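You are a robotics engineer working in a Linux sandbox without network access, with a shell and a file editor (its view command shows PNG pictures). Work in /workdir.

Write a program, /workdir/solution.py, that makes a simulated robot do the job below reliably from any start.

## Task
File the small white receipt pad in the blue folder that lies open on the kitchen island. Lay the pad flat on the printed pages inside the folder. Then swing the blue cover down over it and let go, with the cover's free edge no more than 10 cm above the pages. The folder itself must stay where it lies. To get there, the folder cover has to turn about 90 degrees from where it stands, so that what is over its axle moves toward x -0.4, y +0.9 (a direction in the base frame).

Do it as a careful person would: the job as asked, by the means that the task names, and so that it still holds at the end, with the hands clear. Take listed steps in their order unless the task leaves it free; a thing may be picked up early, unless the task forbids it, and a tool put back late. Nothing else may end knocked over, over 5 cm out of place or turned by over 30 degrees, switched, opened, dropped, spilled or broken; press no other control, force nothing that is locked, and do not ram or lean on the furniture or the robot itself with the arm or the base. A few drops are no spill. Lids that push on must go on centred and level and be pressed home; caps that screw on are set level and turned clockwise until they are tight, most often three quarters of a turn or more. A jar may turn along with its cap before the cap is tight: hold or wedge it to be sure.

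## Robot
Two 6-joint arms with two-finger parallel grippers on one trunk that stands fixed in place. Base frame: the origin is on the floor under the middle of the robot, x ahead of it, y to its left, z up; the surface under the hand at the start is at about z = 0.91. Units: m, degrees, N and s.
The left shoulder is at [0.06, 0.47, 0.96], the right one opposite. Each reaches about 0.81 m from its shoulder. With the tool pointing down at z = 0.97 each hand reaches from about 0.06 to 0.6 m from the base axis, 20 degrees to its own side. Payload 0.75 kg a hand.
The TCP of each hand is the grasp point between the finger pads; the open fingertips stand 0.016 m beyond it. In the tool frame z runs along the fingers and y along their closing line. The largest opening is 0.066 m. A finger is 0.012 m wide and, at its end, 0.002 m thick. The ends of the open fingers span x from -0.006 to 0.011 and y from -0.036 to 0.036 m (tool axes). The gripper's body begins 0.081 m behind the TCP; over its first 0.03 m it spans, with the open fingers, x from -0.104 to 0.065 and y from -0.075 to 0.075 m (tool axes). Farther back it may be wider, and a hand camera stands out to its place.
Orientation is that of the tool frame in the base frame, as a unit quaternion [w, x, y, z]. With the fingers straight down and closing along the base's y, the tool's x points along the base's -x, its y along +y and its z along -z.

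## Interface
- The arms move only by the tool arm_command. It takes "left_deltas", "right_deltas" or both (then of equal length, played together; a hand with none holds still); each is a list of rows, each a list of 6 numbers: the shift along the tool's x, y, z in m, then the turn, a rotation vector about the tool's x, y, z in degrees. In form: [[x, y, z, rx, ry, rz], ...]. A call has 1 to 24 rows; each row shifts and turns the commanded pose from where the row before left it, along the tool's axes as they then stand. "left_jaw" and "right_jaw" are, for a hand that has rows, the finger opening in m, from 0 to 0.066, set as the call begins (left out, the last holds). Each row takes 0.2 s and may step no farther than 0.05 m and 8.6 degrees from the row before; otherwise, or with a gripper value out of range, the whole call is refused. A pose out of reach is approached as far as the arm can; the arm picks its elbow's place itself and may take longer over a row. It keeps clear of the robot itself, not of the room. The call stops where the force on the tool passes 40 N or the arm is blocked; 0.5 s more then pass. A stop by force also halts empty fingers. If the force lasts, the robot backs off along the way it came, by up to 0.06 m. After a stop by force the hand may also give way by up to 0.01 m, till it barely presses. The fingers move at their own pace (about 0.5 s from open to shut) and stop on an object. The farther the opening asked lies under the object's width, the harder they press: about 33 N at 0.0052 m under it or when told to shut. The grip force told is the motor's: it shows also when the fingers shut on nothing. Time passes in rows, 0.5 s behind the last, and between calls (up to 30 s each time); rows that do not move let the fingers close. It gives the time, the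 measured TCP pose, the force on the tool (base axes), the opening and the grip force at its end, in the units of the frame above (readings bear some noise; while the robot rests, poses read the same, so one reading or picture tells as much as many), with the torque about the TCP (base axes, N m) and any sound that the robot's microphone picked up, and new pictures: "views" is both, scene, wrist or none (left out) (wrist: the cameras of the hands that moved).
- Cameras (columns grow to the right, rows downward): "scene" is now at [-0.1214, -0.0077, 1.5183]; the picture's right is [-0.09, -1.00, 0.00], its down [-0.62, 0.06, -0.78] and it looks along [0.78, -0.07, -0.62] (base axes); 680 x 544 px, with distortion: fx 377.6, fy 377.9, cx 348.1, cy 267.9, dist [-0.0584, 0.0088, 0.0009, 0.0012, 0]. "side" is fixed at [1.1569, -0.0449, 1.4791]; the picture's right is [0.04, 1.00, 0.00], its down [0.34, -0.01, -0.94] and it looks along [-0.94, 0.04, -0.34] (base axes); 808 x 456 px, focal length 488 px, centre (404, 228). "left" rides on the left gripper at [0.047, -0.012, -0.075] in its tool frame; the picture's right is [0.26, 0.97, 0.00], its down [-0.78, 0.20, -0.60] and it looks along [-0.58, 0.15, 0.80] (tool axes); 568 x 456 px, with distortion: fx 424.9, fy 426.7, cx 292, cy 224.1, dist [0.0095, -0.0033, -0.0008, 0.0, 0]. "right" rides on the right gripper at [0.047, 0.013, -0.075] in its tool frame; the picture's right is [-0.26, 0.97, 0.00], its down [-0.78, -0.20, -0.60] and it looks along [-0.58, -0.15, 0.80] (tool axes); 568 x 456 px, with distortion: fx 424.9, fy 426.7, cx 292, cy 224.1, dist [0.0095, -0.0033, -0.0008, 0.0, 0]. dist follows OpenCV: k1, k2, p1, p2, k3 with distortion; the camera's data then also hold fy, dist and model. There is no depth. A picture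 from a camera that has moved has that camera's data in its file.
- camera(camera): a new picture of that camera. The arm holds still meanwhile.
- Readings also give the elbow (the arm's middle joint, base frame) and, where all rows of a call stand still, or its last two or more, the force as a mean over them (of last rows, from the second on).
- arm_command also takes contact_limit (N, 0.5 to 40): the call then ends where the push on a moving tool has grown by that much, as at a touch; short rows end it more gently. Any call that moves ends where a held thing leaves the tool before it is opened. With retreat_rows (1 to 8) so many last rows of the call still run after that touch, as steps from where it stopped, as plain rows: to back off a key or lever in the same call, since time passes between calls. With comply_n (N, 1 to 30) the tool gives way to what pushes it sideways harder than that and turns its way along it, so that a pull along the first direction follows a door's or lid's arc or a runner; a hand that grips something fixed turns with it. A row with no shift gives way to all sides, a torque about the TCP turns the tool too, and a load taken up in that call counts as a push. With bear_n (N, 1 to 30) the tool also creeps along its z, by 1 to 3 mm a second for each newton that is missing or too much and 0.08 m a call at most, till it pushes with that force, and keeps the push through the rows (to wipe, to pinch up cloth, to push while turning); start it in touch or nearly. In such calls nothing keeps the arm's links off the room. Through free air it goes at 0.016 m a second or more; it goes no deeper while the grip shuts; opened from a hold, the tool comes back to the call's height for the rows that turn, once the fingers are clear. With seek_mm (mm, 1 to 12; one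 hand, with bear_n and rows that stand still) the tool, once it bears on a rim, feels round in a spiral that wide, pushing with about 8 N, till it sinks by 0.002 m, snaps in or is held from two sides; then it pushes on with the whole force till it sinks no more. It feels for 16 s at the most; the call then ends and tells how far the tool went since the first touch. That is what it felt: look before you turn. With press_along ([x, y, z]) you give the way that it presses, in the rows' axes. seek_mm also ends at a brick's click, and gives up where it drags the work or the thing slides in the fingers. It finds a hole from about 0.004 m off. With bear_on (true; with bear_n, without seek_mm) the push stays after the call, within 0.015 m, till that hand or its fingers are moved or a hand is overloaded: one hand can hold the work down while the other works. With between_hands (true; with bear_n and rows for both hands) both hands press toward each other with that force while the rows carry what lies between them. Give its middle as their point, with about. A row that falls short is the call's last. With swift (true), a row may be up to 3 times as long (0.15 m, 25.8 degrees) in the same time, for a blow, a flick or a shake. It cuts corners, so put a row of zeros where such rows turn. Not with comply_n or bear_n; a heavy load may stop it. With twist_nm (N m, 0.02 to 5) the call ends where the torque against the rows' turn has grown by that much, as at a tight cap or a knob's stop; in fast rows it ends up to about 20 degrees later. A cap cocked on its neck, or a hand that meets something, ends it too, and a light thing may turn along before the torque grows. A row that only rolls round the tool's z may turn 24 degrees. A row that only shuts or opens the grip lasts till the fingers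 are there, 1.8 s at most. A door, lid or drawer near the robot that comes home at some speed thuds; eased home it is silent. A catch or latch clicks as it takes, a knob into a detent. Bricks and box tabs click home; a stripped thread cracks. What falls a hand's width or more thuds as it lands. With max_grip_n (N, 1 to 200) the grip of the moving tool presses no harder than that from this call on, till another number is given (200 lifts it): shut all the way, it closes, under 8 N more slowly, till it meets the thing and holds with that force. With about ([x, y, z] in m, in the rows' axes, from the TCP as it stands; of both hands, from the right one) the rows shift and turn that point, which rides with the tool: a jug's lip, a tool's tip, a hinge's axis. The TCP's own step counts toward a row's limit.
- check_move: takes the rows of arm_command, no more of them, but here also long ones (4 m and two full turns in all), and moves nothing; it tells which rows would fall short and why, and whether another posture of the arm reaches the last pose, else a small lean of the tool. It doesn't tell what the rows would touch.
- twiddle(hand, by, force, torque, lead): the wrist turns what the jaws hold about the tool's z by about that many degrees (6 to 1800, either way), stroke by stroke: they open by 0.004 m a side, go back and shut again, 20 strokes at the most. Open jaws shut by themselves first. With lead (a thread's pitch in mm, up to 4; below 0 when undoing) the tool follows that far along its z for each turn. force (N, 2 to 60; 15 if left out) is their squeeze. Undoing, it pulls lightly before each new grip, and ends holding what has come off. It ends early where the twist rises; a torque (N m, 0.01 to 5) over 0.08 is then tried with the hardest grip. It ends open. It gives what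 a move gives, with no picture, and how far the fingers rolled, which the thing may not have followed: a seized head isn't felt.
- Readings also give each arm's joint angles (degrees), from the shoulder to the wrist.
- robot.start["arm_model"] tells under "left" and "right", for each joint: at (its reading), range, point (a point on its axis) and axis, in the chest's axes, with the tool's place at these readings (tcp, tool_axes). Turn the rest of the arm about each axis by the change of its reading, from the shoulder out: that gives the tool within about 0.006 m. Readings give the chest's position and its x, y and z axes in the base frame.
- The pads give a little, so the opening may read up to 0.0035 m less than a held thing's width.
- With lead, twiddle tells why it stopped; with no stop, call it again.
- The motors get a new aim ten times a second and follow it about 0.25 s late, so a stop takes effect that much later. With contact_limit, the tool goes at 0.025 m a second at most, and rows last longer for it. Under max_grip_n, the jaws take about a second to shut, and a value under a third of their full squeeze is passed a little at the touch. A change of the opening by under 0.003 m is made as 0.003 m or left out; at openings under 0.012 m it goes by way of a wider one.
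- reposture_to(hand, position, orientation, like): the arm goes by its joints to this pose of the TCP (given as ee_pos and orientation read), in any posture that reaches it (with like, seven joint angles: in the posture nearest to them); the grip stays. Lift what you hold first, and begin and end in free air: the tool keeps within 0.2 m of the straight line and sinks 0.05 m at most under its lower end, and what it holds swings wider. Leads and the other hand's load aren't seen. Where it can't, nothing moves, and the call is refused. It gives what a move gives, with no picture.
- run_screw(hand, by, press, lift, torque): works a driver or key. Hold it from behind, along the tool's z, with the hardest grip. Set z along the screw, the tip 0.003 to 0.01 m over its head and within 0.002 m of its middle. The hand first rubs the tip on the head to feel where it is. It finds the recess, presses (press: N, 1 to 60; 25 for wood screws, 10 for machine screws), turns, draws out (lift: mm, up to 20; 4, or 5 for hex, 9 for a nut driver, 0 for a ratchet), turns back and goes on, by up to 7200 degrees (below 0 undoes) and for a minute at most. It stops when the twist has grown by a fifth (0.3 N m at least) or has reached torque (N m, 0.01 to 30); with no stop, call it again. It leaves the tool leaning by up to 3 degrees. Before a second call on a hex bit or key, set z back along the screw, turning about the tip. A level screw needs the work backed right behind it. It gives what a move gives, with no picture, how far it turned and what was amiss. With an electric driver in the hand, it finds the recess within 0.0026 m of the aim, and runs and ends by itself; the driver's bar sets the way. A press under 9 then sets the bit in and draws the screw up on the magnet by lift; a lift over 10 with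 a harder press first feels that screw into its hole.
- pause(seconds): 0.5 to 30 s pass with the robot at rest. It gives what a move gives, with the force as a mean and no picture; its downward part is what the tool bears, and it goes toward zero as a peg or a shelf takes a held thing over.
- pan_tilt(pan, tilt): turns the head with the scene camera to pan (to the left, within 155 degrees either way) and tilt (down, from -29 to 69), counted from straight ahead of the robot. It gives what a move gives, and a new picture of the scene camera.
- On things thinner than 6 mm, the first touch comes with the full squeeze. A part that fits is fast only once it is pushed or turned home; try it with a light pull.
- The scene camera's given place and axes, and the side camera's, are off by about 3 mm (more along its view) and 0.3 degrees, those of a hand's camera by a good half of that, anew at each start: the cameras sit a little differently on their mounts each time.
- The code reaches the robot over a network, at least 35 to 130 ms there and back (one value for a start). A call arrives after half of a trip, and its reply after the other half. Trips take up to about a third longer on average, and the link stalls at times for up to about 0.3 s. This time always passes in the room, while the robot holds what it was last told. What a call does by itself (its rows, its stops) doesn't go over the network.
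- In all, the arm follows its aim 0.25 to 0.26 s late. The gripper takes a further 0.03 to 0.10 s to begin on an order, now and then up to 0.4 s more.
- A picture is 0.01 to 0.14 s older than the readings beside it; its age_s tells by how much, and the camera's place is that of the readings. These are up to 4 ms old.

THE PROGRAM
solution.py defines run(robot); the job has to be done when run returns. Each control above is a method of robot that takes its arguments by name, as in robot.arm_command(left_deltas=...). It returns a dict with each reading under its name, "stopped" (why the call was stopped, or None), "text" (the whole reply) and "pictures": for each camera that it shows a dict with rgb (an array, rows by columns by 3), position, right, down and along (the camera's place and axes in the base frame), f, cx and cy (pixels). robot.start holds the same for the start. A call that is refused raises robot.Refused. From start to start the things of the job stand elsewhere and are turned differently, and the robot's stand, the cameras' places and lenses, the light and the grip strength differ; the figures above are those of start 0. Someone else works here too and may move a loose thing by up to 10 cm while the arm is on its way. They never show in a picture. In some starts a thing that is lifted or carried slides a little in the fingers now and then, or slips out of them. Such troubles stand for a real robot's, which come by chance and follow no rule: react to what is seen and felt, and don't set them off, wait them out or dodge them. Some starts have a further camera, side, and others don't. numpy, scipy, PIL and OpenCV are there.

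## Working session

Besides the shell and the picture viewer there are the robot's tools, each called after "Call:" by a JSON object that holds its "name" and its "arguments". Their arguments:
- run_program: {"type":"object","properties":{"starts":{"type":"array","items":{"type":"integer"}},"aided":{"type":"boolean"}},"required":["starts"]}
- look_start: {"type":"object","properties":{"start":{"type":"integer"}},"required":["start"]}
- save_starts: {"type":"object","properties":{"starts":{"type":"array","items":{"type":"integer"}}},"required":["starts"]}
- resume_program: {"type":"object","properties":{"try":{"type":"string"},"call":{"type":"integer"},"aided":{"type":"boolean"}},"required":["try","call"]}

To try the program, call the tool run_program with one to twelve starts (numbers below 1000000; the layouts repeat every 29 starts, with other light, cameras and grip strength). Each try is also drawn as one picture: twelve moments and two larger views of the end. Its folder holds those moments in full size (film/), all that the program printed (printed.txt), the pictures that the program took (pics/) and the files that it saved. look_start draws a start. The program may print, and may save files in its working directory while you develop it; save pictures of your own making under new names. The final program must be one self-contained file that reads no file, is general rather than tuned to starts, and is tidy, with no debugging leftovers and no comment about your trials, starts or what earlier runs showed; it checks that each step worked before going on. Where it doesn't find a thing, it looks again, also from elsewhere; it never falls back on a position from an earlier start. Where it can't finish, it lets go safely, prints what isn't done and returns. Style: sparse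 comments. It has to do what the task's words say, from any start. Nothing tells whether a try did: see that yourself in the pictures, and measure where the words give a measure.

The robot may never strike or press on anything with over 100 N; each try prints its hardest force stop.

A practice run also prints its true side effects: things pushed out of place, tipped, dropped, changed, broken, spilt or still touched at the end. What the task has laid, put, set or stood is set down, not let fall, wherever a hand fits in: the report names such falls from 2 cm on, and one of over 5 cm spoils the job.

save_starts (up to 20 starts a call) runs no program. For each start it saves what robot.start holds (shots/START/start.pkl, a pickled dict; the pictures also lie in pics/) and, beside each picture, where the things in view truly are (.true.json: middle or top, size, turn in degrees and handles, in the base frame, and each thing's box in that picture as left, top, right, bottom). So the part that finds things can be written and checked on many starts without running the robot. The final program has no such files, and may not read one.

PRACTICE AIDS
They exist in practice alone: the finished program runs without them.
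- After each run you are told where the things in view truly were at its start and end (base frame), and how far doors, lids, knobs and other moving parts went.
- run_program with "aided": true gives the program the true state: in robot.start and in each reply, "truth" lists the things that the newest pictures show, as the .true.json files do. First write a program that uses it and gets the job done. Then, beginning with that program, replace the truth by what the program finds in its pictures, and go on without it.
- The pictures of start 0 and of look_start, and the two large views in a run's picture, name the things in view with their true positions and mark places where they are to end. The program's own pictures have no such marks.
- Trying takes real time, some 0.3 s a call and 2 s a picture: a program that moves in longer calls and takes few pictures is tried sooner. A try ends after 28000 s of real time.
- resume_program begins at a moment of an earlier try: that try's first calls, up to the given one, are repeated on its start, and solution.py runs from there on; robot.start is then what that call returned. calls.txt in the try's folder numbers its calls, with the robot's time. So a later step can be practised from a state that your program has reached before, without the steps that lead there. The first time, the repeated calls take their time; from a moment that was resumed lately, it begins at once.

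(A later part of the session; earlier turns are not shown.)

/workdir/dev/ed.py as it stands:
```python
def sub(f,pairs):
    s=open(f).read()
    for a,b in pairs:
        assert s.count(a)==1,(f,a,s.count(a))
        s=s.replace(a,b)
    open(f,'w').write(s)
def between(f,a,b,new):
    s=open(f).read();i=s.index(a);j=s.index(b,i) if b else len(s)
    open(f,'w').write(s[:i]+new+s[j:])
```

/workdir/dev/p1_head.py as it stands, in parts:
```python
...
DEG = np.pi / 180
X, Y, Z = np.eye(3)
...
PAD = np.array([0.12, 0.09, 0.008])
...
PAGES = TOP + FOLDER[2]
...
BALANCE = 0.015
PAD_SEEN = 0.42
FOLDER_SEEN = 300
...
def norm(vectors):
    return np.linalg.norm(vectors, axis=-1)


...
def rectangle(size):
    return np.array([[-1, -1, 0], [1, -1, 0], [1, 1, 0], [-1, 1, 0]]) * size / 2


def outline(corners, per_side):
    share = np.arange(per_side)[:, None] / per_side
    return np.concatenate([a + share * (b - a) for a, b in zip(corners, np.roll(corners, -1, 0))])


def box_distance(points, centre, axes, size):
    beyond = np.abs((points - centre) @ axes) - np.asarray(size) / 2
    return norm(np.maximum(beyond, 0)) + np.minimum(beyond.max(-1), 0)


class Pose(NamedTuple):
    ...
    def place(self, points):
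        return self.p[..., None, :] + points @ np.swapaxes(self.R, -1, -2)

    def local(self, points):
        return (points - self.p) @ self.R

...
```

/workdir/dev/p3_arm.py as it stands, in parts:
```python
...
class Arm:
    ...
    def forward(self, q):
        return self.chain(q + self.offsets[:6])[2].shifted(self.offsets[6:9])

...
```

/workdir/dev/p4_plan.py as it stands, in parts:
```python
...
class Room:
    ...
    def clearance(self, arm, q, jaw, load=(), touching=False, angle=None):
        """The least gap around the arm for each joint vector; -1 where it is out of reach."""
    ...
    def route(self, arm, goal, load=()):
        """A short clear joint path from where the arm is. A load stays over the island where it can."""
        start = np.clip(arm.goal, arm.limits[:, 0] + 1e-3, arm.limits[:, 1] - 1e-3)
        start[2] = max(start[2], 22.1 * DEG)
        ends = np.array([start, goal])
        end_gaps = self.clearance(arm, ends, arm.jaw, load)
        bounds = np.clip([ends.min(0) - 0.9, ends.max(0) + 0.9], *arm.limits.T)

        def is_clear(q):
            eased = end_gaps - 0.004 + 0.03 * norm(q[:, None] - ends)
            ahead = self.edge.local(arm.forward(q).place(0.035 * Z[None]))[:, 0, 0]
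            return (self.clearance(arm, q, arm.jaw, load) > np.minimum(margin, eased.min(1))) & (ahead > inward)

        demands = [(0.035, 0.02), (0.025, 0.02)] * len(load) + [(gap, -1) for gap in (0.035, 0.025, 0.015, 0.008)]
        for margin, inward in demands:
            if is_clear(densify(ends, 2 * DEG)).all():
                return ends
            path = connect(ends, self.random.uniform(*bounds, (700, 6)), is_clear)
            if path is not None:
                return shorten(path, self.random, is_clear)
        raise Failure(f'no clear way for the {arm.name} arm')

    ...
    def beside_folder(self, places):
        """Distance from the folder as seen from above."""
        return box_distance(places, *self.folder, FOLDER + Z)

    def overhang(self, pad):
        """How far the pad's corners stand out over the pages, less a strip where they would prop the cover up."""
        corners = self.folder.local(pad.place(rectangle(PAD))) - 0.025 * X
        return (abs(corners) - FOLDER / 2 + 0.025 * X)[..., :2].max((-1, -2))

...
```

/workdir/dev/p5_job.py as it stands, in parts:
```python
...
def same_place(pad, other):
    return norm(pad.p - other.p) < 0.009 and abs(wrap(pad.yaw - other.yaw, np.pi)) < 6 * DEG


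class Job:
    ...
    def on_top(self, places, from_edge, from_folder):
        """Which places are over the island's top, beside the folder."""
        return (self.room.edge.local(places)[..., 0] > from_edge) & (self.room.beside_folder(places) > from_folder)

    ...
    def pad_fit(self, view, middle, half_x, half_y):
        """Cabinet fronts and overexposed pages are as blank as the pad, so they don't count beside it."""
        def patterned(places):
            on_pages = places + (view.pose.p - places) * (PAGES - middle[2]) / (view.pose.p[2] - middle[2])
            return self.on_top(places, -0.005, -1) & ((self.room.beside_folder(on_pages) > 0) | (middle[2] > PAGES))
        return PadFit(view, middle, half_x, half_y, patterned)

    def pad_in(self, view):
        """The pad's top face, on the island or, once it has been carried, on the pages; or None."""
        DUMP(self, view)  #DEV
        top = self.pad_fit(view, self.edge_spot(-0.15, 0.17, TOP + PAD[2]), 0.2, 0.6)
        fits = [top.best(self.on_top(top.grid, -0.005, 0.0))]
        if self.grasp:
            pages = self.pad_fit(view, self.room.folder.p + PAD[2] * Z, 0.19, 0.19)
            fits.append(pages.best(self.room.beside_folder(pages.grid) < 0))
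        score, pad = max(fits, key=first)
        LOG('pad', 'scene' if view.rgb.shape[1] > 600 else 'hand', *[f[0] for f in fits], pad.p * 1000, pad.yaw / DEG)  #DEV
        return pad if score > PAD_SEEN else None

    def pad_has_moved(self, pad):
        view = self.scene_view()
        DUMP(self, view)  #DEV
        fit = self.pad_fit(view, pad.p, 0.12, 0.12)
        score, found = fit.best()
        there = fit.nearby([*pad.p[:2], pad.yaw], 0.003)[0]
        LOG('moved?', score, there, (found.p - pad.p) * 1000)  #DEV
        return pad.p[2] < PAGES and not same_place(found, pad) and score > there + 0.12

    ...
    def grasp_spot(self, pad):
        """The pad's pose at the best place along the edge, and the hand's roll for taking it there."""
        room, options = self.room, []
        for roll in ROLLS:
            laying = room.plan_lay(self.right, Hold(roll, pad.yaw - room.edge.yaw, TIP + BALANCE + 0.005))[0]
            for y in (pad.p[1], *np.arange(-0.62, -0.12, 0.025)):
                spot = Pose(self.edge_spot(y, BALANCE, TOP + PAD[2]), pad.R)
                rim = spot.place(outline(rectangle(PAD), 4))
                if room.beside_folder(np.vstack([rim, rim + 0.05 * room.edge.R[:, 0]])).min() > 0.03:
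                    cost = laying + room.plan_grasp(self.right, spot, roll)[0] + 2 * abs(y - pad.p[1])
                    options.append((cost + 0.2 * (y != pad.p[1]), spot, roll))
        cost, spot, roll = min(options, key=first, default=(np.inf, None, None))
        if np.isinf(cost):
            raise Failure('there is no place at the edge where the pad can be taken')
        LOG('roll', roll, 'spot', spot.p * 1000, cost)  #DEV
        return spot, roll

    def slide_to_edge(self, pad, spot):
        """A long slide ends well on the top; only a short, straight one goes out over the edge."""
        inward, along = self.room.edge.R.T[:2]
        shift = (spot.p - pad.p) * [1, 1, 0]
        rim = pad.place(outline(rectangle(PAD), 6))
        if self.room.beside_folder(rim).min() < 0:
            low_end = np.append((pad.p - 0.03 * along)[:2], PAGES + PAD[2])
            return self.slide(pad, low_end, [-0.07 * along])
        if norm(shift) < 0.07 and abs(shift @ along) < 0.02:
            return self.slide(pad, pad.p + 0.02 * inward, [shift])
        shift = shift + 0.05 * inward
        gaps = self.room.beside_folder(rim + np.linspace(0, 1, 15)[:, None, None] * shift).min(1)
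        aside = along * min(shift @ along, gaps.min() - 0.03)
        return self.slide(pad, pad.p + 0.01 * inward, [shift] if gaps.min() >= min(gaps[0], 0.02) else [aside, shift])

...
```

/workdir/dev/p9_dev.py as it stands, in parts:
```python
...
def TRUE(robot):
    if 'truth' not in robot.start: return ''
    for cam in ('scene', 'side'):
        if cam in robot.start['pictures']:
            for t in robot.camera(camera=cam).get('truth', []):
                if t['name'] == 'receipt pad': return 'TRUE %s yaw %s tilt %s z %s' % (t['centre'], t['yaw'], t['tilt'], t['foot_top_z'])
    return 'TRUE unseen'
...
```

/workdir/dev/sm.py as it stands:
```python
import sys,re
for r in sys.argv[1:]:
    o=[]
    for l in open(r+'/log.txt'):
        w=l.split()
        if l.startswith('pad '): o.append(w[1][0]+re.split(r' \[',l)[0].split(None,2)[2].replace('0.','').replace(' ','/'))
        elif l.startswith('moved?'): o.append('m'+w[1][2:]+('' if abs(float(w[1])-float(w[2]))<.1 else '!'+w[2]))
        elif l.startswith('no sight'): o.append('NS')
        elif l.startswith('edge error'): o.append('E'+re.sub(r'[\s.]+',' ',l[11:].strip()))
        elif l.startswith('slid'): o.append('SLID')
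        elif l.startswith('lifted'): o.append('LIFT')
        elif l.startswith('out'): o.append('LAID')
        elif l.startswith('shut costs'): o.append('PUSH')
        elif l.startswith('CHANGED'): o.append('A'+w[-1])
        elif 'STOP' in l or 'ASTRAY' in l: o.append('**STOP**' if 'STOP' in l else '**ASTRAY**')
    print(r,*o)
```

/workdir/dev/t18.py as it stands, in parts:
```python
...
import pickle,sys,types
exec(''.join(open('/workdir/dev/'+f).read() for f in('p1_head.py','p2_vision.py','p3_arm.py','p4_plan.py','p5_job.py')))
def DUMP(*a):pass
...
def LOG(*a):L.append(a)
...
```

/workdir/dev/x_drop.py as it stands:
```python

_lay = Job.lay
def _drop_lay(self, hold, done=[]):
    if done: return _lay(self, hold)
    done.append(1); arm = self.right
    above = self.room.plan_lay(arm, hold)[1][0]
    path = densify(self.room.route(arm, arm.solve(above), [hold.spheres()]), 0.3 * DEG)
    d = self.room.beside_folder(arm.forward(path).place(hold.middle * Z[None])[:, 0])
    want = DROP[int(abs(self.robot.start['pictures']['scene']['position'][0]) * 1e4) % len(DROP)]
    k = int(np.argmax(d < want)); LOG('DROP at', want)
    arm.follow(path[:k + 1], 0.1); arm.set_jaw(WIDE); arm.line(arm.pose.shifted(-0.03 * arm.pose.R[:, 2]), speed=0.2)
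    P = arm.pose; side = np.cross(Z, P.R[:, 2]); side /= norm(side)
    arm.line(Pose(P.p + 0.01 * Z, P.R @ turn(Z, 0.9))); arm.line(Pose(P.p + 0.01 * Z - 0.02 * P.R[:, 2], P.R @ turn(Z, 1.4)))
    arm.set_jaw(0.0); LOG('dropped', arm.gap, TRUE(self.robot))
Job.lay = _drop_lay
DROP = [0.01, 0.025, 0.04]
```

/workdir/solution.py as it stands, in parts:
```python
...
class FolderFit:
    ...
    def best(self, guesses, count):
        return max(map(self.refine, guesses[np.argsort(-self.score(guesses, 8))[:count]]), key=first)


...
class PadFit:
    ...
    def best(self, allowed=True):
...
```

View /tmp/a.png

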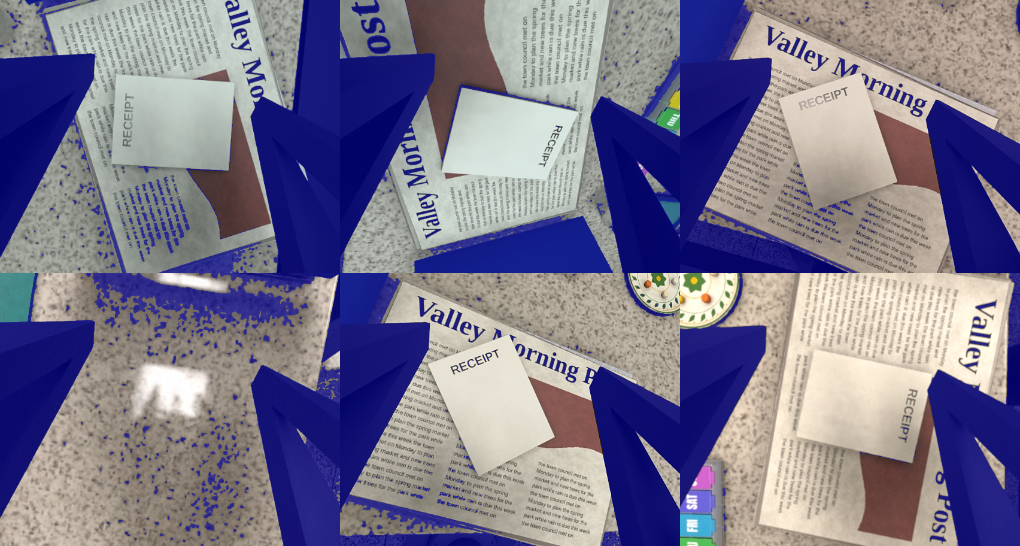

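Call:
{"name": "run_program", "arguments": {"starts": [4,6,8,21], "aided": true}}

```text
start 4: the program ran to its end; ended at 393 s after 247 calls; force stops 0; side effects: none; picture: runs/029_start4/film.png
truly, at the start (base frame, m): receipt pad middle [0.47, -0.214, 0.914], turned -86.0 degrees; blue folder middle [0.484, 0.101, 0.923], turned -69.0 degrees; folder cover middle [0.418, 0.272, 1.092], turned to 100.0 degrees (shut 0.0, open 170.0)
truly, at the end (base frame, m): receipt pad middle [0.499, 0.115, 0.94], turned -46.0 degrees; blue folder middle [0.484, 0.101, 0.923], turned -69.0 degrees; folder cover middle [0.484, 0.102, 0.952], turned to 4.9 degrees (shut 0.0, open 170.0)
truly, parts that move: folder cover turns from 0 (shut) to 170 (open) degrees: 100 at the start, 4.9 to 100.1 on the way, 4.9 at the end; island tool top drawer slides from 0 (shut) to 368 (open) mm: 0 at the start, 0 to 0 on the way, 0 at the end; island pill drawer slides from 0 (shut) to 368 (open) mm: 0 at the start, 0 to 0 on the way, 0 at the end; Sunday lid turns from 0 (shut) to 125 (open) degrees: -0 at the start, -0 to -0 on the way, -0 at the end; island tool second drawer slides from 0 (shut) to 368 (open) mm: 0 at the start, 0 to 0 on the way, 0 at the end; Saturday lid turns from 0 (shut) to 125 (open) degrees: -0 at the start, -0 to -0 on the way, -0 at the end; Friday lid turns from 0 (shut) to 125 (open) degrees: -0 at the start, -0 to -0 on the way, -0 at the end; Thursday lid turns from 0 (shut) to 125 (open) degrees: -0 at the start, -0 to -0 on the way, -0 at the end
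Done: the pad is filed, and the free edge of the cover is 2 cm above the pages.

start 6: the program ran to its end; ended at 220 s after 135 calls; force stops 1, the hardest at 40 N; side effects: none; picture: runs/029_start6/film.png
truly, at the start (base frame, m): receipt pad middle [0.515, -0.242, 0.914], turned -76.0 degrees; blue folder middle [0.49, 0.05, 0.923], turned -103.0 degrees; folder cover middle [0.532, 0.229, 1.092], turned to 100.0 degrees (shut 0.0, open 170.0)
truly, at the end (base frame, m): receipt pad middle [0.485, 0.0, 0.94], turned -91.0 degrees; blue folder middle [0.49, 0.05, 0.923], turned -103.0 degrees; folder cover middle [0.49, 0.051, 0.954], turned to 5.7 degrees (shut 0.0, open 170.0)
truly, parts that move: folder cover turns from 0 (shut) to 170 (open) degrees: 100 at the start, 5.7 to 100 on the way, 5.7 at the end; island pill drawer slides from 0 (shut) to 368 (open) mm: 0 at the start, 0 to 0 on the way, 0 at the end; island tool top drawer slides from 0 (shut) to 368 (open) mm: 0 at the start, 0 to 0 on the way, 0 at the end; Sunday lid turns from 0 (shut) to 125 (open) degrees: -0 at the start, -0 to -0 on the way, -0 at the end; Saturday lid turns from 0 (shut) to 125 (open) degrees: -0 at the start, -0 to -0 on the way, -0 at the end; Friday lid turns from 0 (shut) to 125 (open) degrees: -0 at the start, -0 to -0 on the way, -0 at the end; Thursday lid turns from 0 (shut) to 125 (open) degrees: -0 at the start, -0 to -0 on the way, -0 at the end; Wednesday lid turns from 0 (shut) to 125 (open) degrees: -0 at the start, -0 to -0 on the way, -0 at the end
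Done: the pad is filed, and the free edge of the cover is 3 cm above the pages.

start 8: the program ran to its end; ended at 422 s after 250 calls; force stops 0; side effects: none; picture: runs/029_start8/film.png
truly, at the start (base frame, m): receipt pad middle [0.51, -0.344, 0.914], turned 142.0 degrees; blue folder middle [0.468, 0.088, 0.923], turned -85.0 degrees; folder cover middle [0.453, 0.271, 1.092], turned to 100.0 degrees (shut 0.0, open 170.0)
truly, at the end (base frame, m): receipt pad middle [0.482, 0.046, 0.94], turned -109.0 degrees; blue folder middle [0.468, 0.088, 0.923], turned -85.0 degrees; folder cover middle [0.468, 0.088, 0.949], turned to 3.9 degrees (shut 0.0, open 170.0)
truly, parts that move: folder cover turns from 0 (shut) to 170 (open) degrees: 100 at the start, 3.9 to 100.1 on the way, 3.9 at the end; island tool top drawer slides from 0 (shut) to 368 (open) mm: 0 at the start, 0 to 0 on the way, 0 at the end; island pill drawer slides from 0 (shut) to 368 (open) mm: 0 at the start, 0 to 0 on the way, 0 at the end; Sunday lid turns from 0 (shut) to 125 (open) degrees: -0 at the start, -0 to -0 on the way, -0 at the end; Saturday lid turns from 0 (shut) to 125 (open) degrees: -0 at the start, -0 to -0 on the way, -0 at the end; Friday lid turns from 0 (shut) to 125 (open) degrees: -0 at the start, -0 to -0 on the way, -0 at the end; Thursday lid turns from 0 (shut) to 125 (open) degrees: -0 at the start, -0 to -0 on the way, -0 at the end; Tuesday lid turns from 0 (shut) to 125 (open) degrees: -0 at the start, -0 to -0 on the way, -0 at the end
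Done: the pad is filed, and the free edge of the cover is 2 cm above the pages.

start 21: the program ran to its end; ended at 823 s after 472 calls; force stops 0; side effects: receipt pad doesn't lie flat; picture: runs/029_start21/film.png
truly, at the start (base frame, m): receipt pad middle [0.555, -0.375, 0.914], turned 86.0 degrees; blue folder middle [0.504, -0.128, 0.923], turned -74.0 degrees; folder cover middle [0.453, 0.048, 1.092], turned to 100.0 degrees (shut 0.0, open 170.0)
truly, at the end (base frame, m): receipt pad middle [0.533, -0.346, 0.928], turned 48.0 degrees; blue folder middle [0.504, -0.128, 0.923], turned -74.0 degrees; folder cover middle [0.453, 0.048, 1.092], turned to 100.0 degrees (shut 0.0, open 170.0)
truly, parts that move: folder cover turns from 0 (shut) to 170 (open) degrees: 100 at the start, 100 to 100 on the way, 100 at the end; island tool top drawer slides from 0 (shut) to 368 (open) mm: 0 at the start, 0 to 0 on the way, 0 at the end; island pill drawer slides from 0 (shut) to 368 (open) mm: 0 at the start, 0 to 0 on the way, 0 at the end; Sunday lid turns from 0 (shut) to 125 (open) degrees: -0 at the start, -0 to -0 on the way, -0 at the end; nutcracker lever turns from 0 (shut) to 80 (open) degrees: -0 at the start, -0 to -0 on the way, -0 at the end; Saturday lid turns from 0 (shut) to 125 (open) degrees: -0 at the start, -0 to -0 on the way, -0 at the end; island tool second drawer slides from 0 (shut) to 368 (open) mm: 0 at the start, 0 to 0 on the way, 0 at the end; salad spinner crank turns from 0 (shut) to 360 (open) degrees: 0 at the start, 0 to 0 on the way, 0 at the end
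Not done: lay the pad on the pages and shut the cover (the pad did not come to lie on the pages).
```

```bash
cd /workdir/runs && python3 ../dev/sm.py 029_*; for s in 4 8 21; do echo == $s; grep -E '^(DROP|dropped|TRUE)' 029_start$s/log.txt | head -16 | sed 's/TRUE//; s/0\.//g' | cut -c1-90; done; grep STOP -B2 029_start6/log.txt | cut -c1-200
```

```text
029_start21 E[5 ] E[1 6 ] s47 h73 m66!-0.00 s71 h73 m44 SLID s69 h73 m50 SLID s66 h67 m67 LIFT s51/55 NS h12/20 NS h31/23 h58/57 h58/55 m49!0.31 s54/57 NS h15/23 h33/00 h57/58 h62/56 h63/52 h55/59 m52!0.36 SLID s49/57 NS h16/14 h31/19 NS h68/52 h64/55 m44 SLID s53/59 NS h48/17 h62/17 h65/18 m52!0.38 s54/59 NS h57/17 h63/16 h66/18 m52!0.38 s54/60 NS h59/16 h63/15 h65/20 m54!0.39 s54/60 NS h64/14 h63/15 h66/17 m51!0.39 s54/59 NS h57/17 h63/16 h66/18 m52!0.39 s54/59 NS h53/17 h63/17 h66/18 m52!0.37 s54/59 NS h58/16 h63/16 h66/18 m51!0.38 s53/60 NS h58/16 h63/16 h66/18 m51!0.38 s54/59 NS h58/17 h63/16 h66/18 m51!0.35 s54/60 NS h65/14 h63/17 h65/18 m50!0.36 s54/60 NS h65/14 h63/17 h66/17 m50!0.36 s54/60 NS h65/15 h63/16 h66/21 m51!0.36 s54/60 NS h65/15 h63/17 h66/18 m51!0.35
029_start4 E[5 ] E[-2 5 ] s69 h71 m35!0.01 s55 h70 m53 SLID s67 h69 h66 m58 SLID s63 h61 m59 LIFT s55/55 h63/41 h58/55 h65/44 m47 SLID s68/62 h68/23 m51 SLID s69/60 h61/19 m53 SLID s59/60 h16/16 h64/29 h56/18 m62 LIFT LAID s18/69 h16/77 PUSH A4.47
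029_start6 E[3 ] E[-3 3 ] s78 h71 m48!0.07 s75 h73 m58 SLID s69 h68 m56 SLID s58 NS h58 NS m66 LIFT s52/76 h43/70 m28 SLID s26/52 **STOP** NS h12/76 PUSH PUSH A5.35
029_start8 E[5 ] E[-2 5 ] s66 h71 m42!-0.04 s63 h70 m53 SLID s73 h69 m51 SLID s71 NS h66 m61 LIFT s47/53 NS h11/16 NS h30/27 h47/00 h44/26 h26/10 h53/64 h54/63 m48 SLID s72/43 h77/15 m45 SLID s70/44 h71/23 m58 SLID s69/46 h68/18 m61 LIFT LAID s21/65 h20/80 PUSH A3.55
== 4
 [47, -214, 914] yaw -86.0 tilt 0 z [91, 918]
 [513, -285, 914] yaw -88.0 tilt 0 z [91, 918]
 [434, -287, 914] yaw -88.0 tilt 0 z [91, 918]
 [384, -289, 914] yaw -87.0 tilt 0 z [91, 918]
DROP at 03
dropped 00  [479, -099, 93] yaw -82.0 tilt 16 z [91, 95]
 [479, -099, 93] yaw -82.0 tilt 16 z [91, 95]
 [473, -15, 914] yaw -69.0 tilt 0 z [91, 918]
 [436, -172, 914] yaw -70 tilt 0 z [91, 918]
 [389, -172, 914] yaw -70 tilt 0 z [91, 918]
 [499, 115, 94] yaw -46.0 tilt 0 z [936, 944]
== 8
 [51, -344, 914] yaw 142.0 tilt 0 z [91, 918]
 [563, -365, 914] yaw 142.0 tilt 0 z [91, 918]
 [433, -365, 914] yaw 142.0 tilt 0 z [91, 918]
 [387, -366, 914] yaw 142.0 tilt 0 z [91, 918]
DROP at 01
dropped 00  [507, -07, 937] yaw 155.0 tilt 18 z [91, 964]
 [507, -07, 937] yaw 155.0 tilt 18 z [91, 964]
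 [505, -134, 914] yaw 158.0 tilt 0 z [91, 918]
 [435, -17, 914] yaw 157.0 tilt 0 z [91, 918]
 [384, -171, 914] yaw 158.0 tilt 0 z [91, 918]
 [482, 046, 94] yaw -109.0 tilt 0 z [936, 944]
== 21
 [555, -375, 914] yaw 86.0 tilt 0 z [91, 918]
 [502, -444, 914] yaw 86.0 tilt 0 z [91, 918]
 [436, -588, 914] yaw 85.0 tilt 0 z [91, 918]
 [387, -587, 914] yaw 85.0 tilt 0 z [91, 918]
DROP at 03
dropped 00  [535, -292, 935] yaw 43.0 tilt 17 z [91, 96]
 [535, -292, 935] yaw 43.0 tilt 17 z [91, 96]
 [535, -292, 935] yaw 43.0 tilt 17 z [91, 96]
 [532, -311, 932] yaw 46.0 tilt 14 z [91, 954]
 [533, -346, 928] yaw 48.0 tilt 10 z [91, 945]
 [533, -346, 928] yaw 48.0 tilt 10 z [91, 945]
 [533, -346, 928] yaw 48.0 tilt 10 z [91, 945]
 [533, -346, 928] yaw 48.0 tilt 10 z [91, 945]
 [533, -346, 928] yaw 48.0 tilt 10 z [91, 945]
 [533, -346, 928] yaw 48.0 tilt 10 z [91, 945]
 [533, -346, 928] yaw 48.0 tilt 10 z [91, 945]
pad scene 0.26 0.52 [492.   0. 944.] -0.94
TRUE [0.485, 0.0, 0.94] yaw -91.0 tilt 0 z [0.936, 0.944]
    . 177.00 r [ 486   14 1000] err [  21   27 -115] lag 135 F 34 gap 10.10 ASTRAY STOP stops so far: 1, the hardest at 40 N stopped in row 5 (right hand): the force on the tool passed its limit at 40
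```

View /workdir/runs/029_start21/film.png

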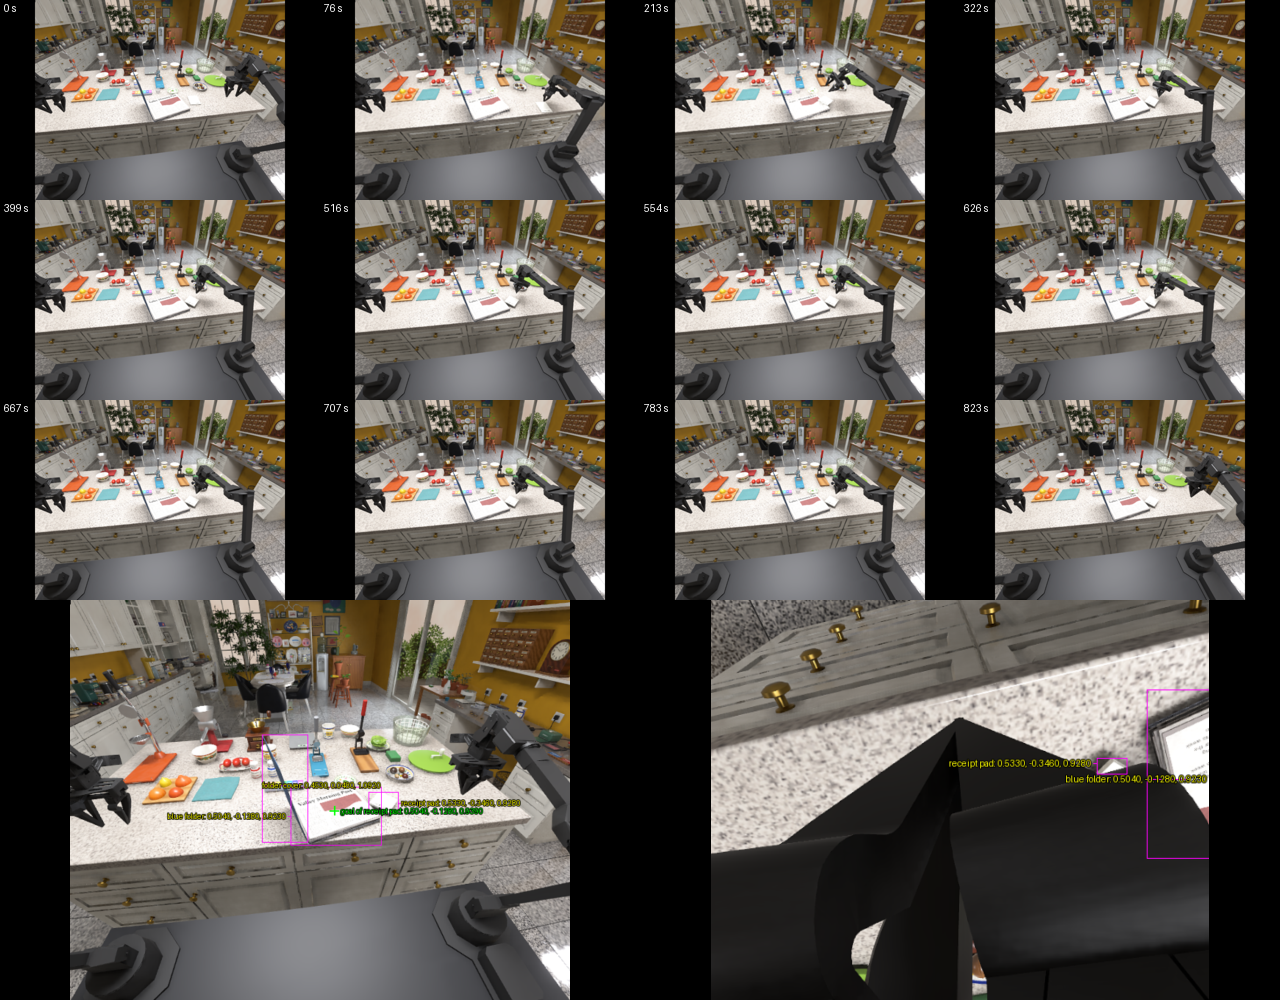

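```bash
cd /workdir/dev && python3 - <<'EOF'
from ed import *
sub('p4_plan.py',[('''    def overhang(self, pad):''','''    def touches_folder(self, pad):
        return self.beside_folder(pad.place(PAD_RIM)).min() < 0

    def overhang(self, pad):''')])
sub('p1_head.py',[('''def box_distance(''','''PAD_RIM = outline(rectangle(PAD), 6)


def box_distance(''')])
sub('p5_job.py',[("return pad.p[2] < PAGES and not same_place(found, pad) and score > there + 0.12","return not same_place(found, pad) and score > there + 0.12"),
('''    def pad_has_moved(self, pad):
''','''    def pad_has_moved(self, pad):
        """Only told for a pad that lies flat on the top, where its height is known."""
        if self.room.touches_folder(pad):
            return False
'''),
('''        rim = pad.place(outline(rectangle(PAD), 6))
        if self.room.beside_folder(rim).min() < 0:
''','''        if self.room.touches_folder(pad):
'''),
("self.room.beside_folder(rim + np.linspace","self.room.beside_folder(pad.place(PAD_RIM) + np.linspace"),
("rim = spot.place(outline(rectangle(PAD), 4))","rim = spot.place(PAD_RIM)"),
])
between('p5_job.py','        fits = [top.best','    def pad_has_moved','''        score, pad = top.best(self.on_top(top.grid, -0.005, 0.0))
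        fits = [score]  #DEV
        if self.grasp:
            # An overexposed corner of the pages can pass for the pad, so a find there must be clearly better.
            pages = self.pad_fit(view, self.room.folder.p + PAD[2] * Z, 0.19, 0.19)
            found = pages.best(self.room.beside_folder(pages.grid) < 0)
            fits += [found[0]]  #DEV
            if found[0] > score + 0.12:
                score, pad = found
        LOG('pad', 'scene' if view.rgb.shape[1] > 600 else 'hand', *fits, pad.p * 1000, pad.yaw / DEG)  #DEV
        return pad if score > PAD_SEEN else None

''')
EOF
./build.sh; cat x_drop.py >> ../solution.py; python3 t18.py /tmp/a.png 029_start21:1 013_start21:1 029_start21:4 029_start4:4 029_start8:16 029_start8:17
```

```text
1243 ../solution.py
```

View /tmp/a.png

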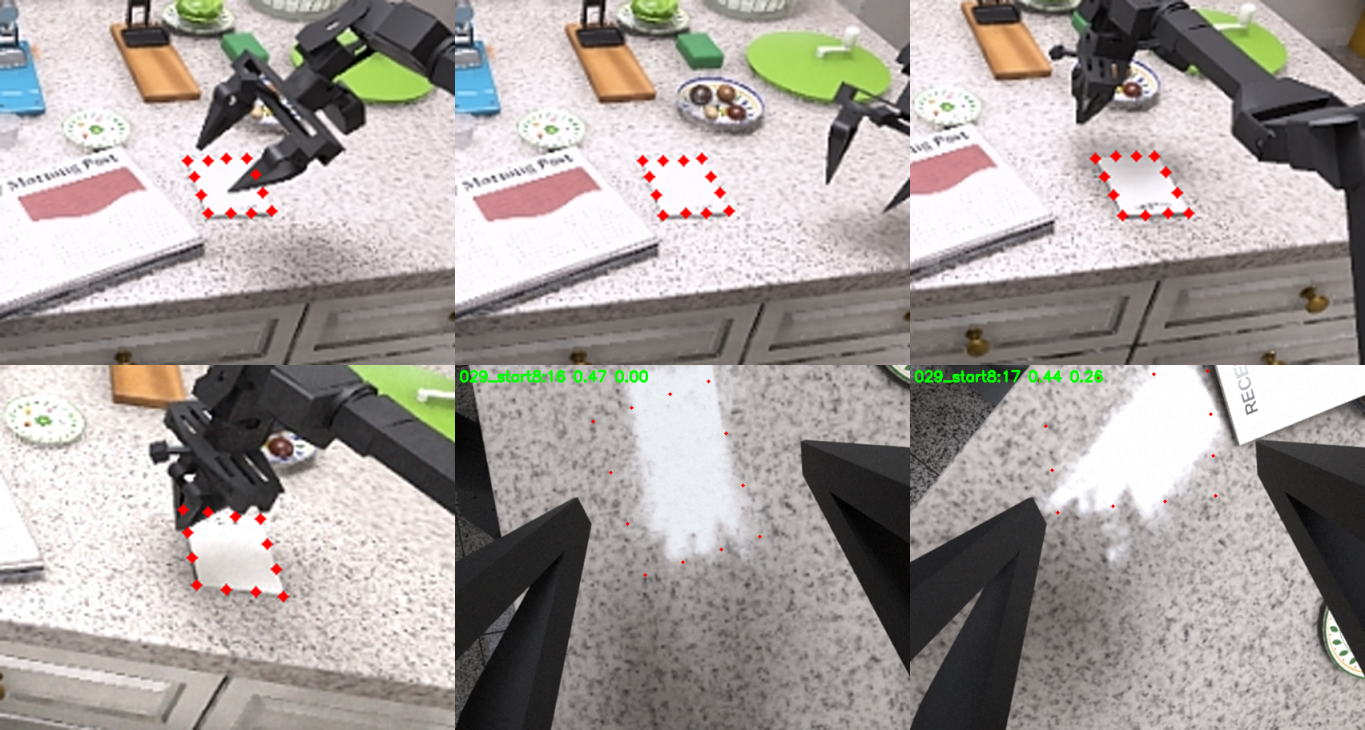

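Call:
{"name": "run_program", "arguments": {"starts": [21,1,28,24], "aided": true}}

```text
start 21: the program ran to its end; ended at 396 s after 260 calls; force stops 0; side effects: none; picture: runs/030_start21/film.png
truly, at the start (base frame, m): receipt pad middle [0.555, -0.375, 0.914], turned 86.0 degrees; blue folder middle [0.504, -0.128, 0.923], turned -74.0 degrees; folder cover middle [0.453, 0.048, 1.092], turned to 100.0 degrees (shut 0.0, open 170.0)
truly, at the end (base frame, m): receipt pad middle [0.53, -0.132, 0.94], turned 87.0 degrees; blue folder middle [0.504, -0.128, 0.923], turned -74.0 degrees; folder cover middle [0.504, -0.127, 0.956], turned to 6.3 degrees (shut 0.0, open 170.0)
truly, parts that move: folder cover turns from 0 (shut) to 170 (open) degrees: 100 at the start, 6.3 to 100.1 on the way, 6.3 at the end; island tool top drawer slides from 0 (shut) to 368 (open) mm: 0 at the start, 0 to 0 on the way, 0 at the end; island pill drawer slides from 0 (shut) to 368 (open) mm: 0 at the start, 0 to 0 on the way, 0 at the end; Sunday lid turns from 0 (shut) to 125 (open) degrees: -0 at the start, -0 to -0 on the way, -0 at the end; nutcracker lever turns from 0 (shut) to 80 (open) degrees: -0 at the start, -0 to -0 on the way, -0 at the end; Saturday lid turns from 0 (shut) to 125 (open) degrees: -0 at the start, -0 to -0 on the way, -0 at the end; island tool second drawer slides from 0 (shut) to 368 (open) mm: 0 at the start, 0 to 0 on the way, 0 at the end; Friday lid turns from 0 (shut) to 125 (open) degrees: -0 at the start, -0 to -0 on the way, -0 at the end
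Done: the pad is filed, and the free edge of the cover is 4 cm above the pages.

start 1: the program ran to its end; ended at 139 s after 83 calls; force stops 0; side effects: receipt pad was dropped, not set down; receipt pad was let fall 39 cm into its place; picture: runs/030_start1/film.png
truly, at the start (base frame, m): receipt pad middle [0.489, -0.279, 0.914], turned 16.0 degrees; blue folder middle [0.47, 0.034, 0.923], turned 84.0 degrees; folder cover middle [0.449, -0.149, 1.092], turned to 100.0 degrees (shut 0.0, open 170.0)
truly, at the end (base frame, m): receipt pad middle [0.55, -0.069, 0.94], turned 175.0 degrees; blue folder middle [0.47, 0.034, 0.923], turned 84.0 degrees; folder cover middle [0.447, -0.167, 1.087], turned to 107.2 degrees (shut 0.0, open 170.0)
truly, parts that move: folder cover turns from 0 (shut) to 170 (open) degrees: 100 at the start, 100 to 107.2 on the way, 107.2 at the end; island tool top drawer slides from 0 (shut) to 368 (open) mm: 0 at the start, 0 to 0 on the way, 0 at the end; island pill drawer slides from 0 (shut) to 368 (open) mm: 0 at the start, 0 to 0 on the way, 0 at the end; island tool second drawer slides from 0 (shut) to 368 (open) mm: 0 at the start, 0 to 0 on the way, 0 at the end; Sunday lid turns from 0 (shut) to 125 (open) degrees: -0 at the start, -0 to -0 on the way, -0 at the end; Saturday lid turns from 0 (shut) to 125 (open) degrees: -0 at the start, -0 to -0 on the way, -0 at the end; Friday lid turns from 0 (shut) to 125 (open) degrees: -0 at the start, -0 to -0 on the way, -0 at the end; Thursday lid turns from 0 (shut) to 125 (open) degrees: -0 at the start, -0 to -0 on the way, -0 at the end
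Not done: lay the pad on the pages and shut the cover (no hand can reach the pad).

start 28: the program ran to its end; ended at 216 s after 126 calls; force stops 0; side effects: receipt pad was dropped, not set down; receipt pad doesn't lie flat; receipt pad was let fall 35 cm into its place; picture: runs/030_start28/film.png
truly, at the start (base frame, m): receipt pad middle [0.406, -0.289, 0.914], turned -97.0 degrees; blue folder middle [0.422, -0.013, 0.923], turned 91.0 degrees; folder cover middle [0.425, -0.197, 1.092], turned to 100.0 degrees (shut 0.0, open 170.0); chestnut middle [0.668, -0.473, 0.924], turned -90.0 degrees; blood orange half middle [0.67, 0.527, 0.939], turned -90.0 degrees; hickory nut middle [0.667, -0.428, 0.924], turned -90.0 degrees
truly, at the end (base frame, m): receipt pad middle [0.379, -0.172, 0.995], turned 175.0 degrees; blue folder middle [0.422, -0.013, 0.923], turned 91.0 degrees; folder cover middle [0.425, -0.207, 1.089], turned to 103.7 degrees (shut 0.0, open 170.0); blood orange half middle [0.67, 0.527, 0.939], turned -90.0 degrees; chestnut middle [0.668, -0.473, 0.924], turned -90.0 degrees; hickory nut middle [0.667, -0.428, 0.924], turned -90.0 degrees
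truly, parts that move: folder cover turns from 0 (shut) to 170 (open) degrees: 100 at the start, 100 to 103.7 on the way, 103.7 at the end; island tool top drawer slides from 0 (shut) to 368 (open) mm: 0 at the start, 0 to 0 on the way, 0 at the end; island pill drawer slides from 0 (shut) to 368 (open) mm: 0 at the start, 0 to 0 on the way, 0 at the end; Sunday lid turns from 0 (shut) to 125 (open) degrees: -0 at the start, -0 to -0 on the way, -0 at the end; Saturday lid turns from 0 (shut) to 125 (open) degrees: -0 at the start, -0 to -0 on the way, -0 at the end; Friday lid turns from 0 (shut) to 125 (open) degrees: -0 at the start, -0 to -0 on the way, -0 at the end; Thursday lid turns from 0 (shut) to 125 (open) degrees: -0 at the start, -0 to -0 on the way, -0 at the end; Wednesday lid turns from 0 (shut) to 125 (open) degrees: -0 at the start, -0 to -0 on the way, -0 at the end
Not done: lay the pad on the pages and shut the cover (the receipt pad was not found).

start 24: the program ran to its end; ended at 466 s after 291 calls; force stops 0; side effects: none; picture: runs/030_start24/film.png
truly, at the start (base frame, m): receipt pad middle [0.525, -0.236, 0.914], turned -25.0 degrees; blue folder middle [0.515, 0.071, 0.923], turned 1.0 degrees; folder cover middle [0.331, 0.068, 1.092], turned to 100.0 degrees (shut 0.0, open 170.0)
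truly, at the end (base frame, m): 
truly, parts that move: folder cover turns from 0 (shut) to 170 (open) degrees: 100 at the start, 6.4 to 100.1 on the way, 6.4 at the end; island tool top drawer slides from 0 (shut) to 368 (open) mm: 0 at the start, 0 to 0 on the way, 0 at the end; island pill drawer slides from 0 (shut) to 368 (open) mm: 0 at the start, 0 to 0 on the way, 0 at the end; Sunday lid turns from 0 (shut) to 125 (open) degrees: -0 at the start, -0 to -0 on the way, -0 at the end; Saturday lid turns from 0 (shut) to 125 (open) degrees: -0 at the start, -0 to -0 on the way, -0 at the end; Friday lid turns from 0 (shut) to 125 (open) degrees: -0 at the start, -0 to -0 on the way, -0 at the end; Thursday lid turns from 0 (shut) to 125 (open) degrees: -0 at the start, -0 to -0 on the way, -0 at the end; Wednesday lid turns from 0 (shut) to 125 (open) degrees: -0 at the start, -0 to -0 on the way, -0 at the end
Done: the pad is filed, and the free edge of the cover is 2 cm above the pages.
```

```bash
cd /workdir/dev && python3 t13.py 0 1 10 12 14 23 27 28 | cut -d'|' -f1,3; python3 - <<'EOF'
from ed import *
sub('p1_head.py',[("PAD_SEEN = 0.42","PAD_SEEN = 0.48")])
sub('p4_plan.py',[("A load stays over the island where it can.","A load stays low and over the island if it can."),
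('''            ahead = self.edge.local(arm.forward(q).place(0.035 * Z[None]))[:, 0, 0]
            return (self.clearance(arm, q, arm.jaw, load) > np.minimum(margin, eased.min(1))) & (ahead > inward)

        demands = [(0.035, 0.02), (0.025, 0.02)] * len(load) + [(gap, -1) for gap in (0.035, 0.025, 0.015, 0.008)]
        for margin, inward in demands:
''','''            ahead, _, height = self.edge.local(arm.forward(q).place(0.035 * Z[None]))[:, 0].T
            gaps = self.clearance(arm, q, arm.jaw, load)
            return (gaps > np.minimum(margin, eased.min(1))) & (ahead > inward) & (height < ceiling)

        demands = [(0.035, 0.02, 0.16), (0.025, 0.02, 0.16), (0.03, -1, 0.16), (0.022, -1, 0.2)] * len(load)
        for margin, inward, ceiling in demands + [(gap, -1, 1) for gap in (0.035, 0.025, 0.015, 0.008)]:
''')])
EOF
echo; python3 t13.py 0 1 10 12 14 23 27 28 7 24 26 16 18 4 | cut -d'|' -f1,3
```

```text
0 0s dy 0 roll -1 | lay 1.0 yaw 20 pitch 28 1s L0.85 g22 z1.35 out0.00 
1 0s dy 0 roll -1 | lay 1.2 yaw 20 pitch 33 1s L0.88 g31 z1.36 out0.00 
10 0s dy 0 roll -1 | lay 1.4 yaw 0 pitch 28 1s L0.86 g30 z1.35 out0.00 
12 1s dy 0 roll -1 | lay 1.4 yaw 10 pitch 28 1s L1.03 g31 z1.36 out0.00 
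14 1s dy 0 roll -1 | lay 2.0 yaw 50 pitch 33 1s L0.91 g30 z1.37 out0.00 
23 2s dy 0 roll -1 | lay 3.4 yaw 20 pitch 28 1s L1.15 g24 z1.40 out0.00 
27 1s dy 0 roll -1 | lay 1.3 yaw -10 pitch 28 1s L0.90 g30 z1.37 out0.00 
28 0s dy 0 roll -1 | lay 1.1 yaw 10 pitch 28 1s L0.85 g30 z1.36 out0.00 

0 0s dy 0 roll -1 | lay 1.0 yaw 20 pitch 28 3s L0.36 g22 z1.02 out0.14 
1 0s dy 0 roll -1 | lay 1.2 yaw 20 pitch 33 4s L0.63 g30 z1.01 out0.48 
10 1s dy 0 roll -1 | lay 1.4 yaw 0 pitch 28 4s L0.58 g30 z1.02 out0.36 
12 1s dy 0 roll -1 | lay 1.4 yaw 10 pitch 28 4s L0.52 g30 z1.04 out0.38 
14 1s dy 0 roll -1 | lay 2.0 yaw 50 pitch 33 3s L0.60 g30 z1.05 out0.32 
23 1s dy 0 roll -1 | lay 3.4 yaw 20 pitch 28 5s L0.58 g22 z1.06 out0.41 
27 1s dy 0 roll -1 | lay 1.3 yaw -10 pitch 28 4s L0.63 g30 z1.03 out0.45 
28 0s dy 0 roll -1 | lay 1.1 yaw 10 pitch 28 3s L0.53 g30 z1.06 out0.35 
7 0s dy 0 roll 1 | lay 5.0 yaw 60 pitch 28 1s L0.40 g17 z1.05 out0.00 
24 0s dy 0 roll 1 | lay 1.5 yaw 80 pitch 28 1s L0.46 g31 z1.06 out0.00 
26 0s dy 0 roll 1 | lay 1.3 yaw 100 pitch 28 1s L0.44 g30 z1.05 out0.00 
16 0s dy 0 roll -1 | lay 1.2 yaw 50 pitch 33 0s L0.42 g31 z1.02 out0.00 
18 0s dy 0 roll -1 | lay 1.1 yaw 30 pitch 33 0s L0.33 g31 z1.02 out0.00 
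4 0s dy 0 roll -1 | lay 1.2 yaw 30 pitch 28 0s L0.31 g30 z1.01 out0.00 
```

```bash
cd /workdir/runs && python3 - <<'EOF'
import glob,re,numpy as np
num=lambda s:[float(x) for x in re.findall(r'-?\d+\.?\d*',s)]
for f in sorted(glob.glob('0*/log.txt')):
    L=open(f).read().split('\n');o=[]
    for i,l in enumerate(L):
        if l.startswith('shut TRUE ['):
            t=np.array(num(L[i-1].split('[')[1])[:3]);o.append('|%.0f'%np.linalg.norm(np.array(num(l)[:3])*1000-t))
        if re.match(r'(lifted|carried) \[.*TRUE \[',l):
            n=num(l);o.append('%.0f'%np.linalg.norm(np.array(n[3:6])*1000-n[:3]))
    if o:print(f[:-8].replace('_start',':'),*o,end=';  ')
EOF
grep -l -iE 'slid[e ]|slip|leaves|left the' 0*/log.txt | head -0; grep -h -ioE '.{30}(slip|leaves|left the|sound|thud).{40}' 0*/log.txt | sort | uniq -c | head
```

```text
007:5 |85 77 310;  009:5 |38 37 44;  010:30 |32 33;  011:30 |35 36 38;  011:4 |31 32 34;  011:7 |53 53 52;  012:12 |55 55 56;  012:16 |41 41 53;  012:23 |40 39 40;  012:7 |54 54 57;  013:21 |28 27 34;  013:7 |59 58 57;  015:36 |56 56 55;  018:12 |62 62 61;  018:23 |57 56 57;  018:36 |68 68 66;  027:11 |43 43 42;  027:14 |40 41 46;  027:22 |51 51 52;  027:24 |30 30 35;  027:26 |41 41 49;  027:36 |60 60 59;  029:21 |42 41;  029:4 |37 37 |37 37 39;  029:6 |35 37;  029:8 |29 29 |23 24 36;  030:1 |32 33;  030:21 |35 35 |33 32 35;  030:24 |31 31 |29 29 31;  030:28 |33 34;  
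```

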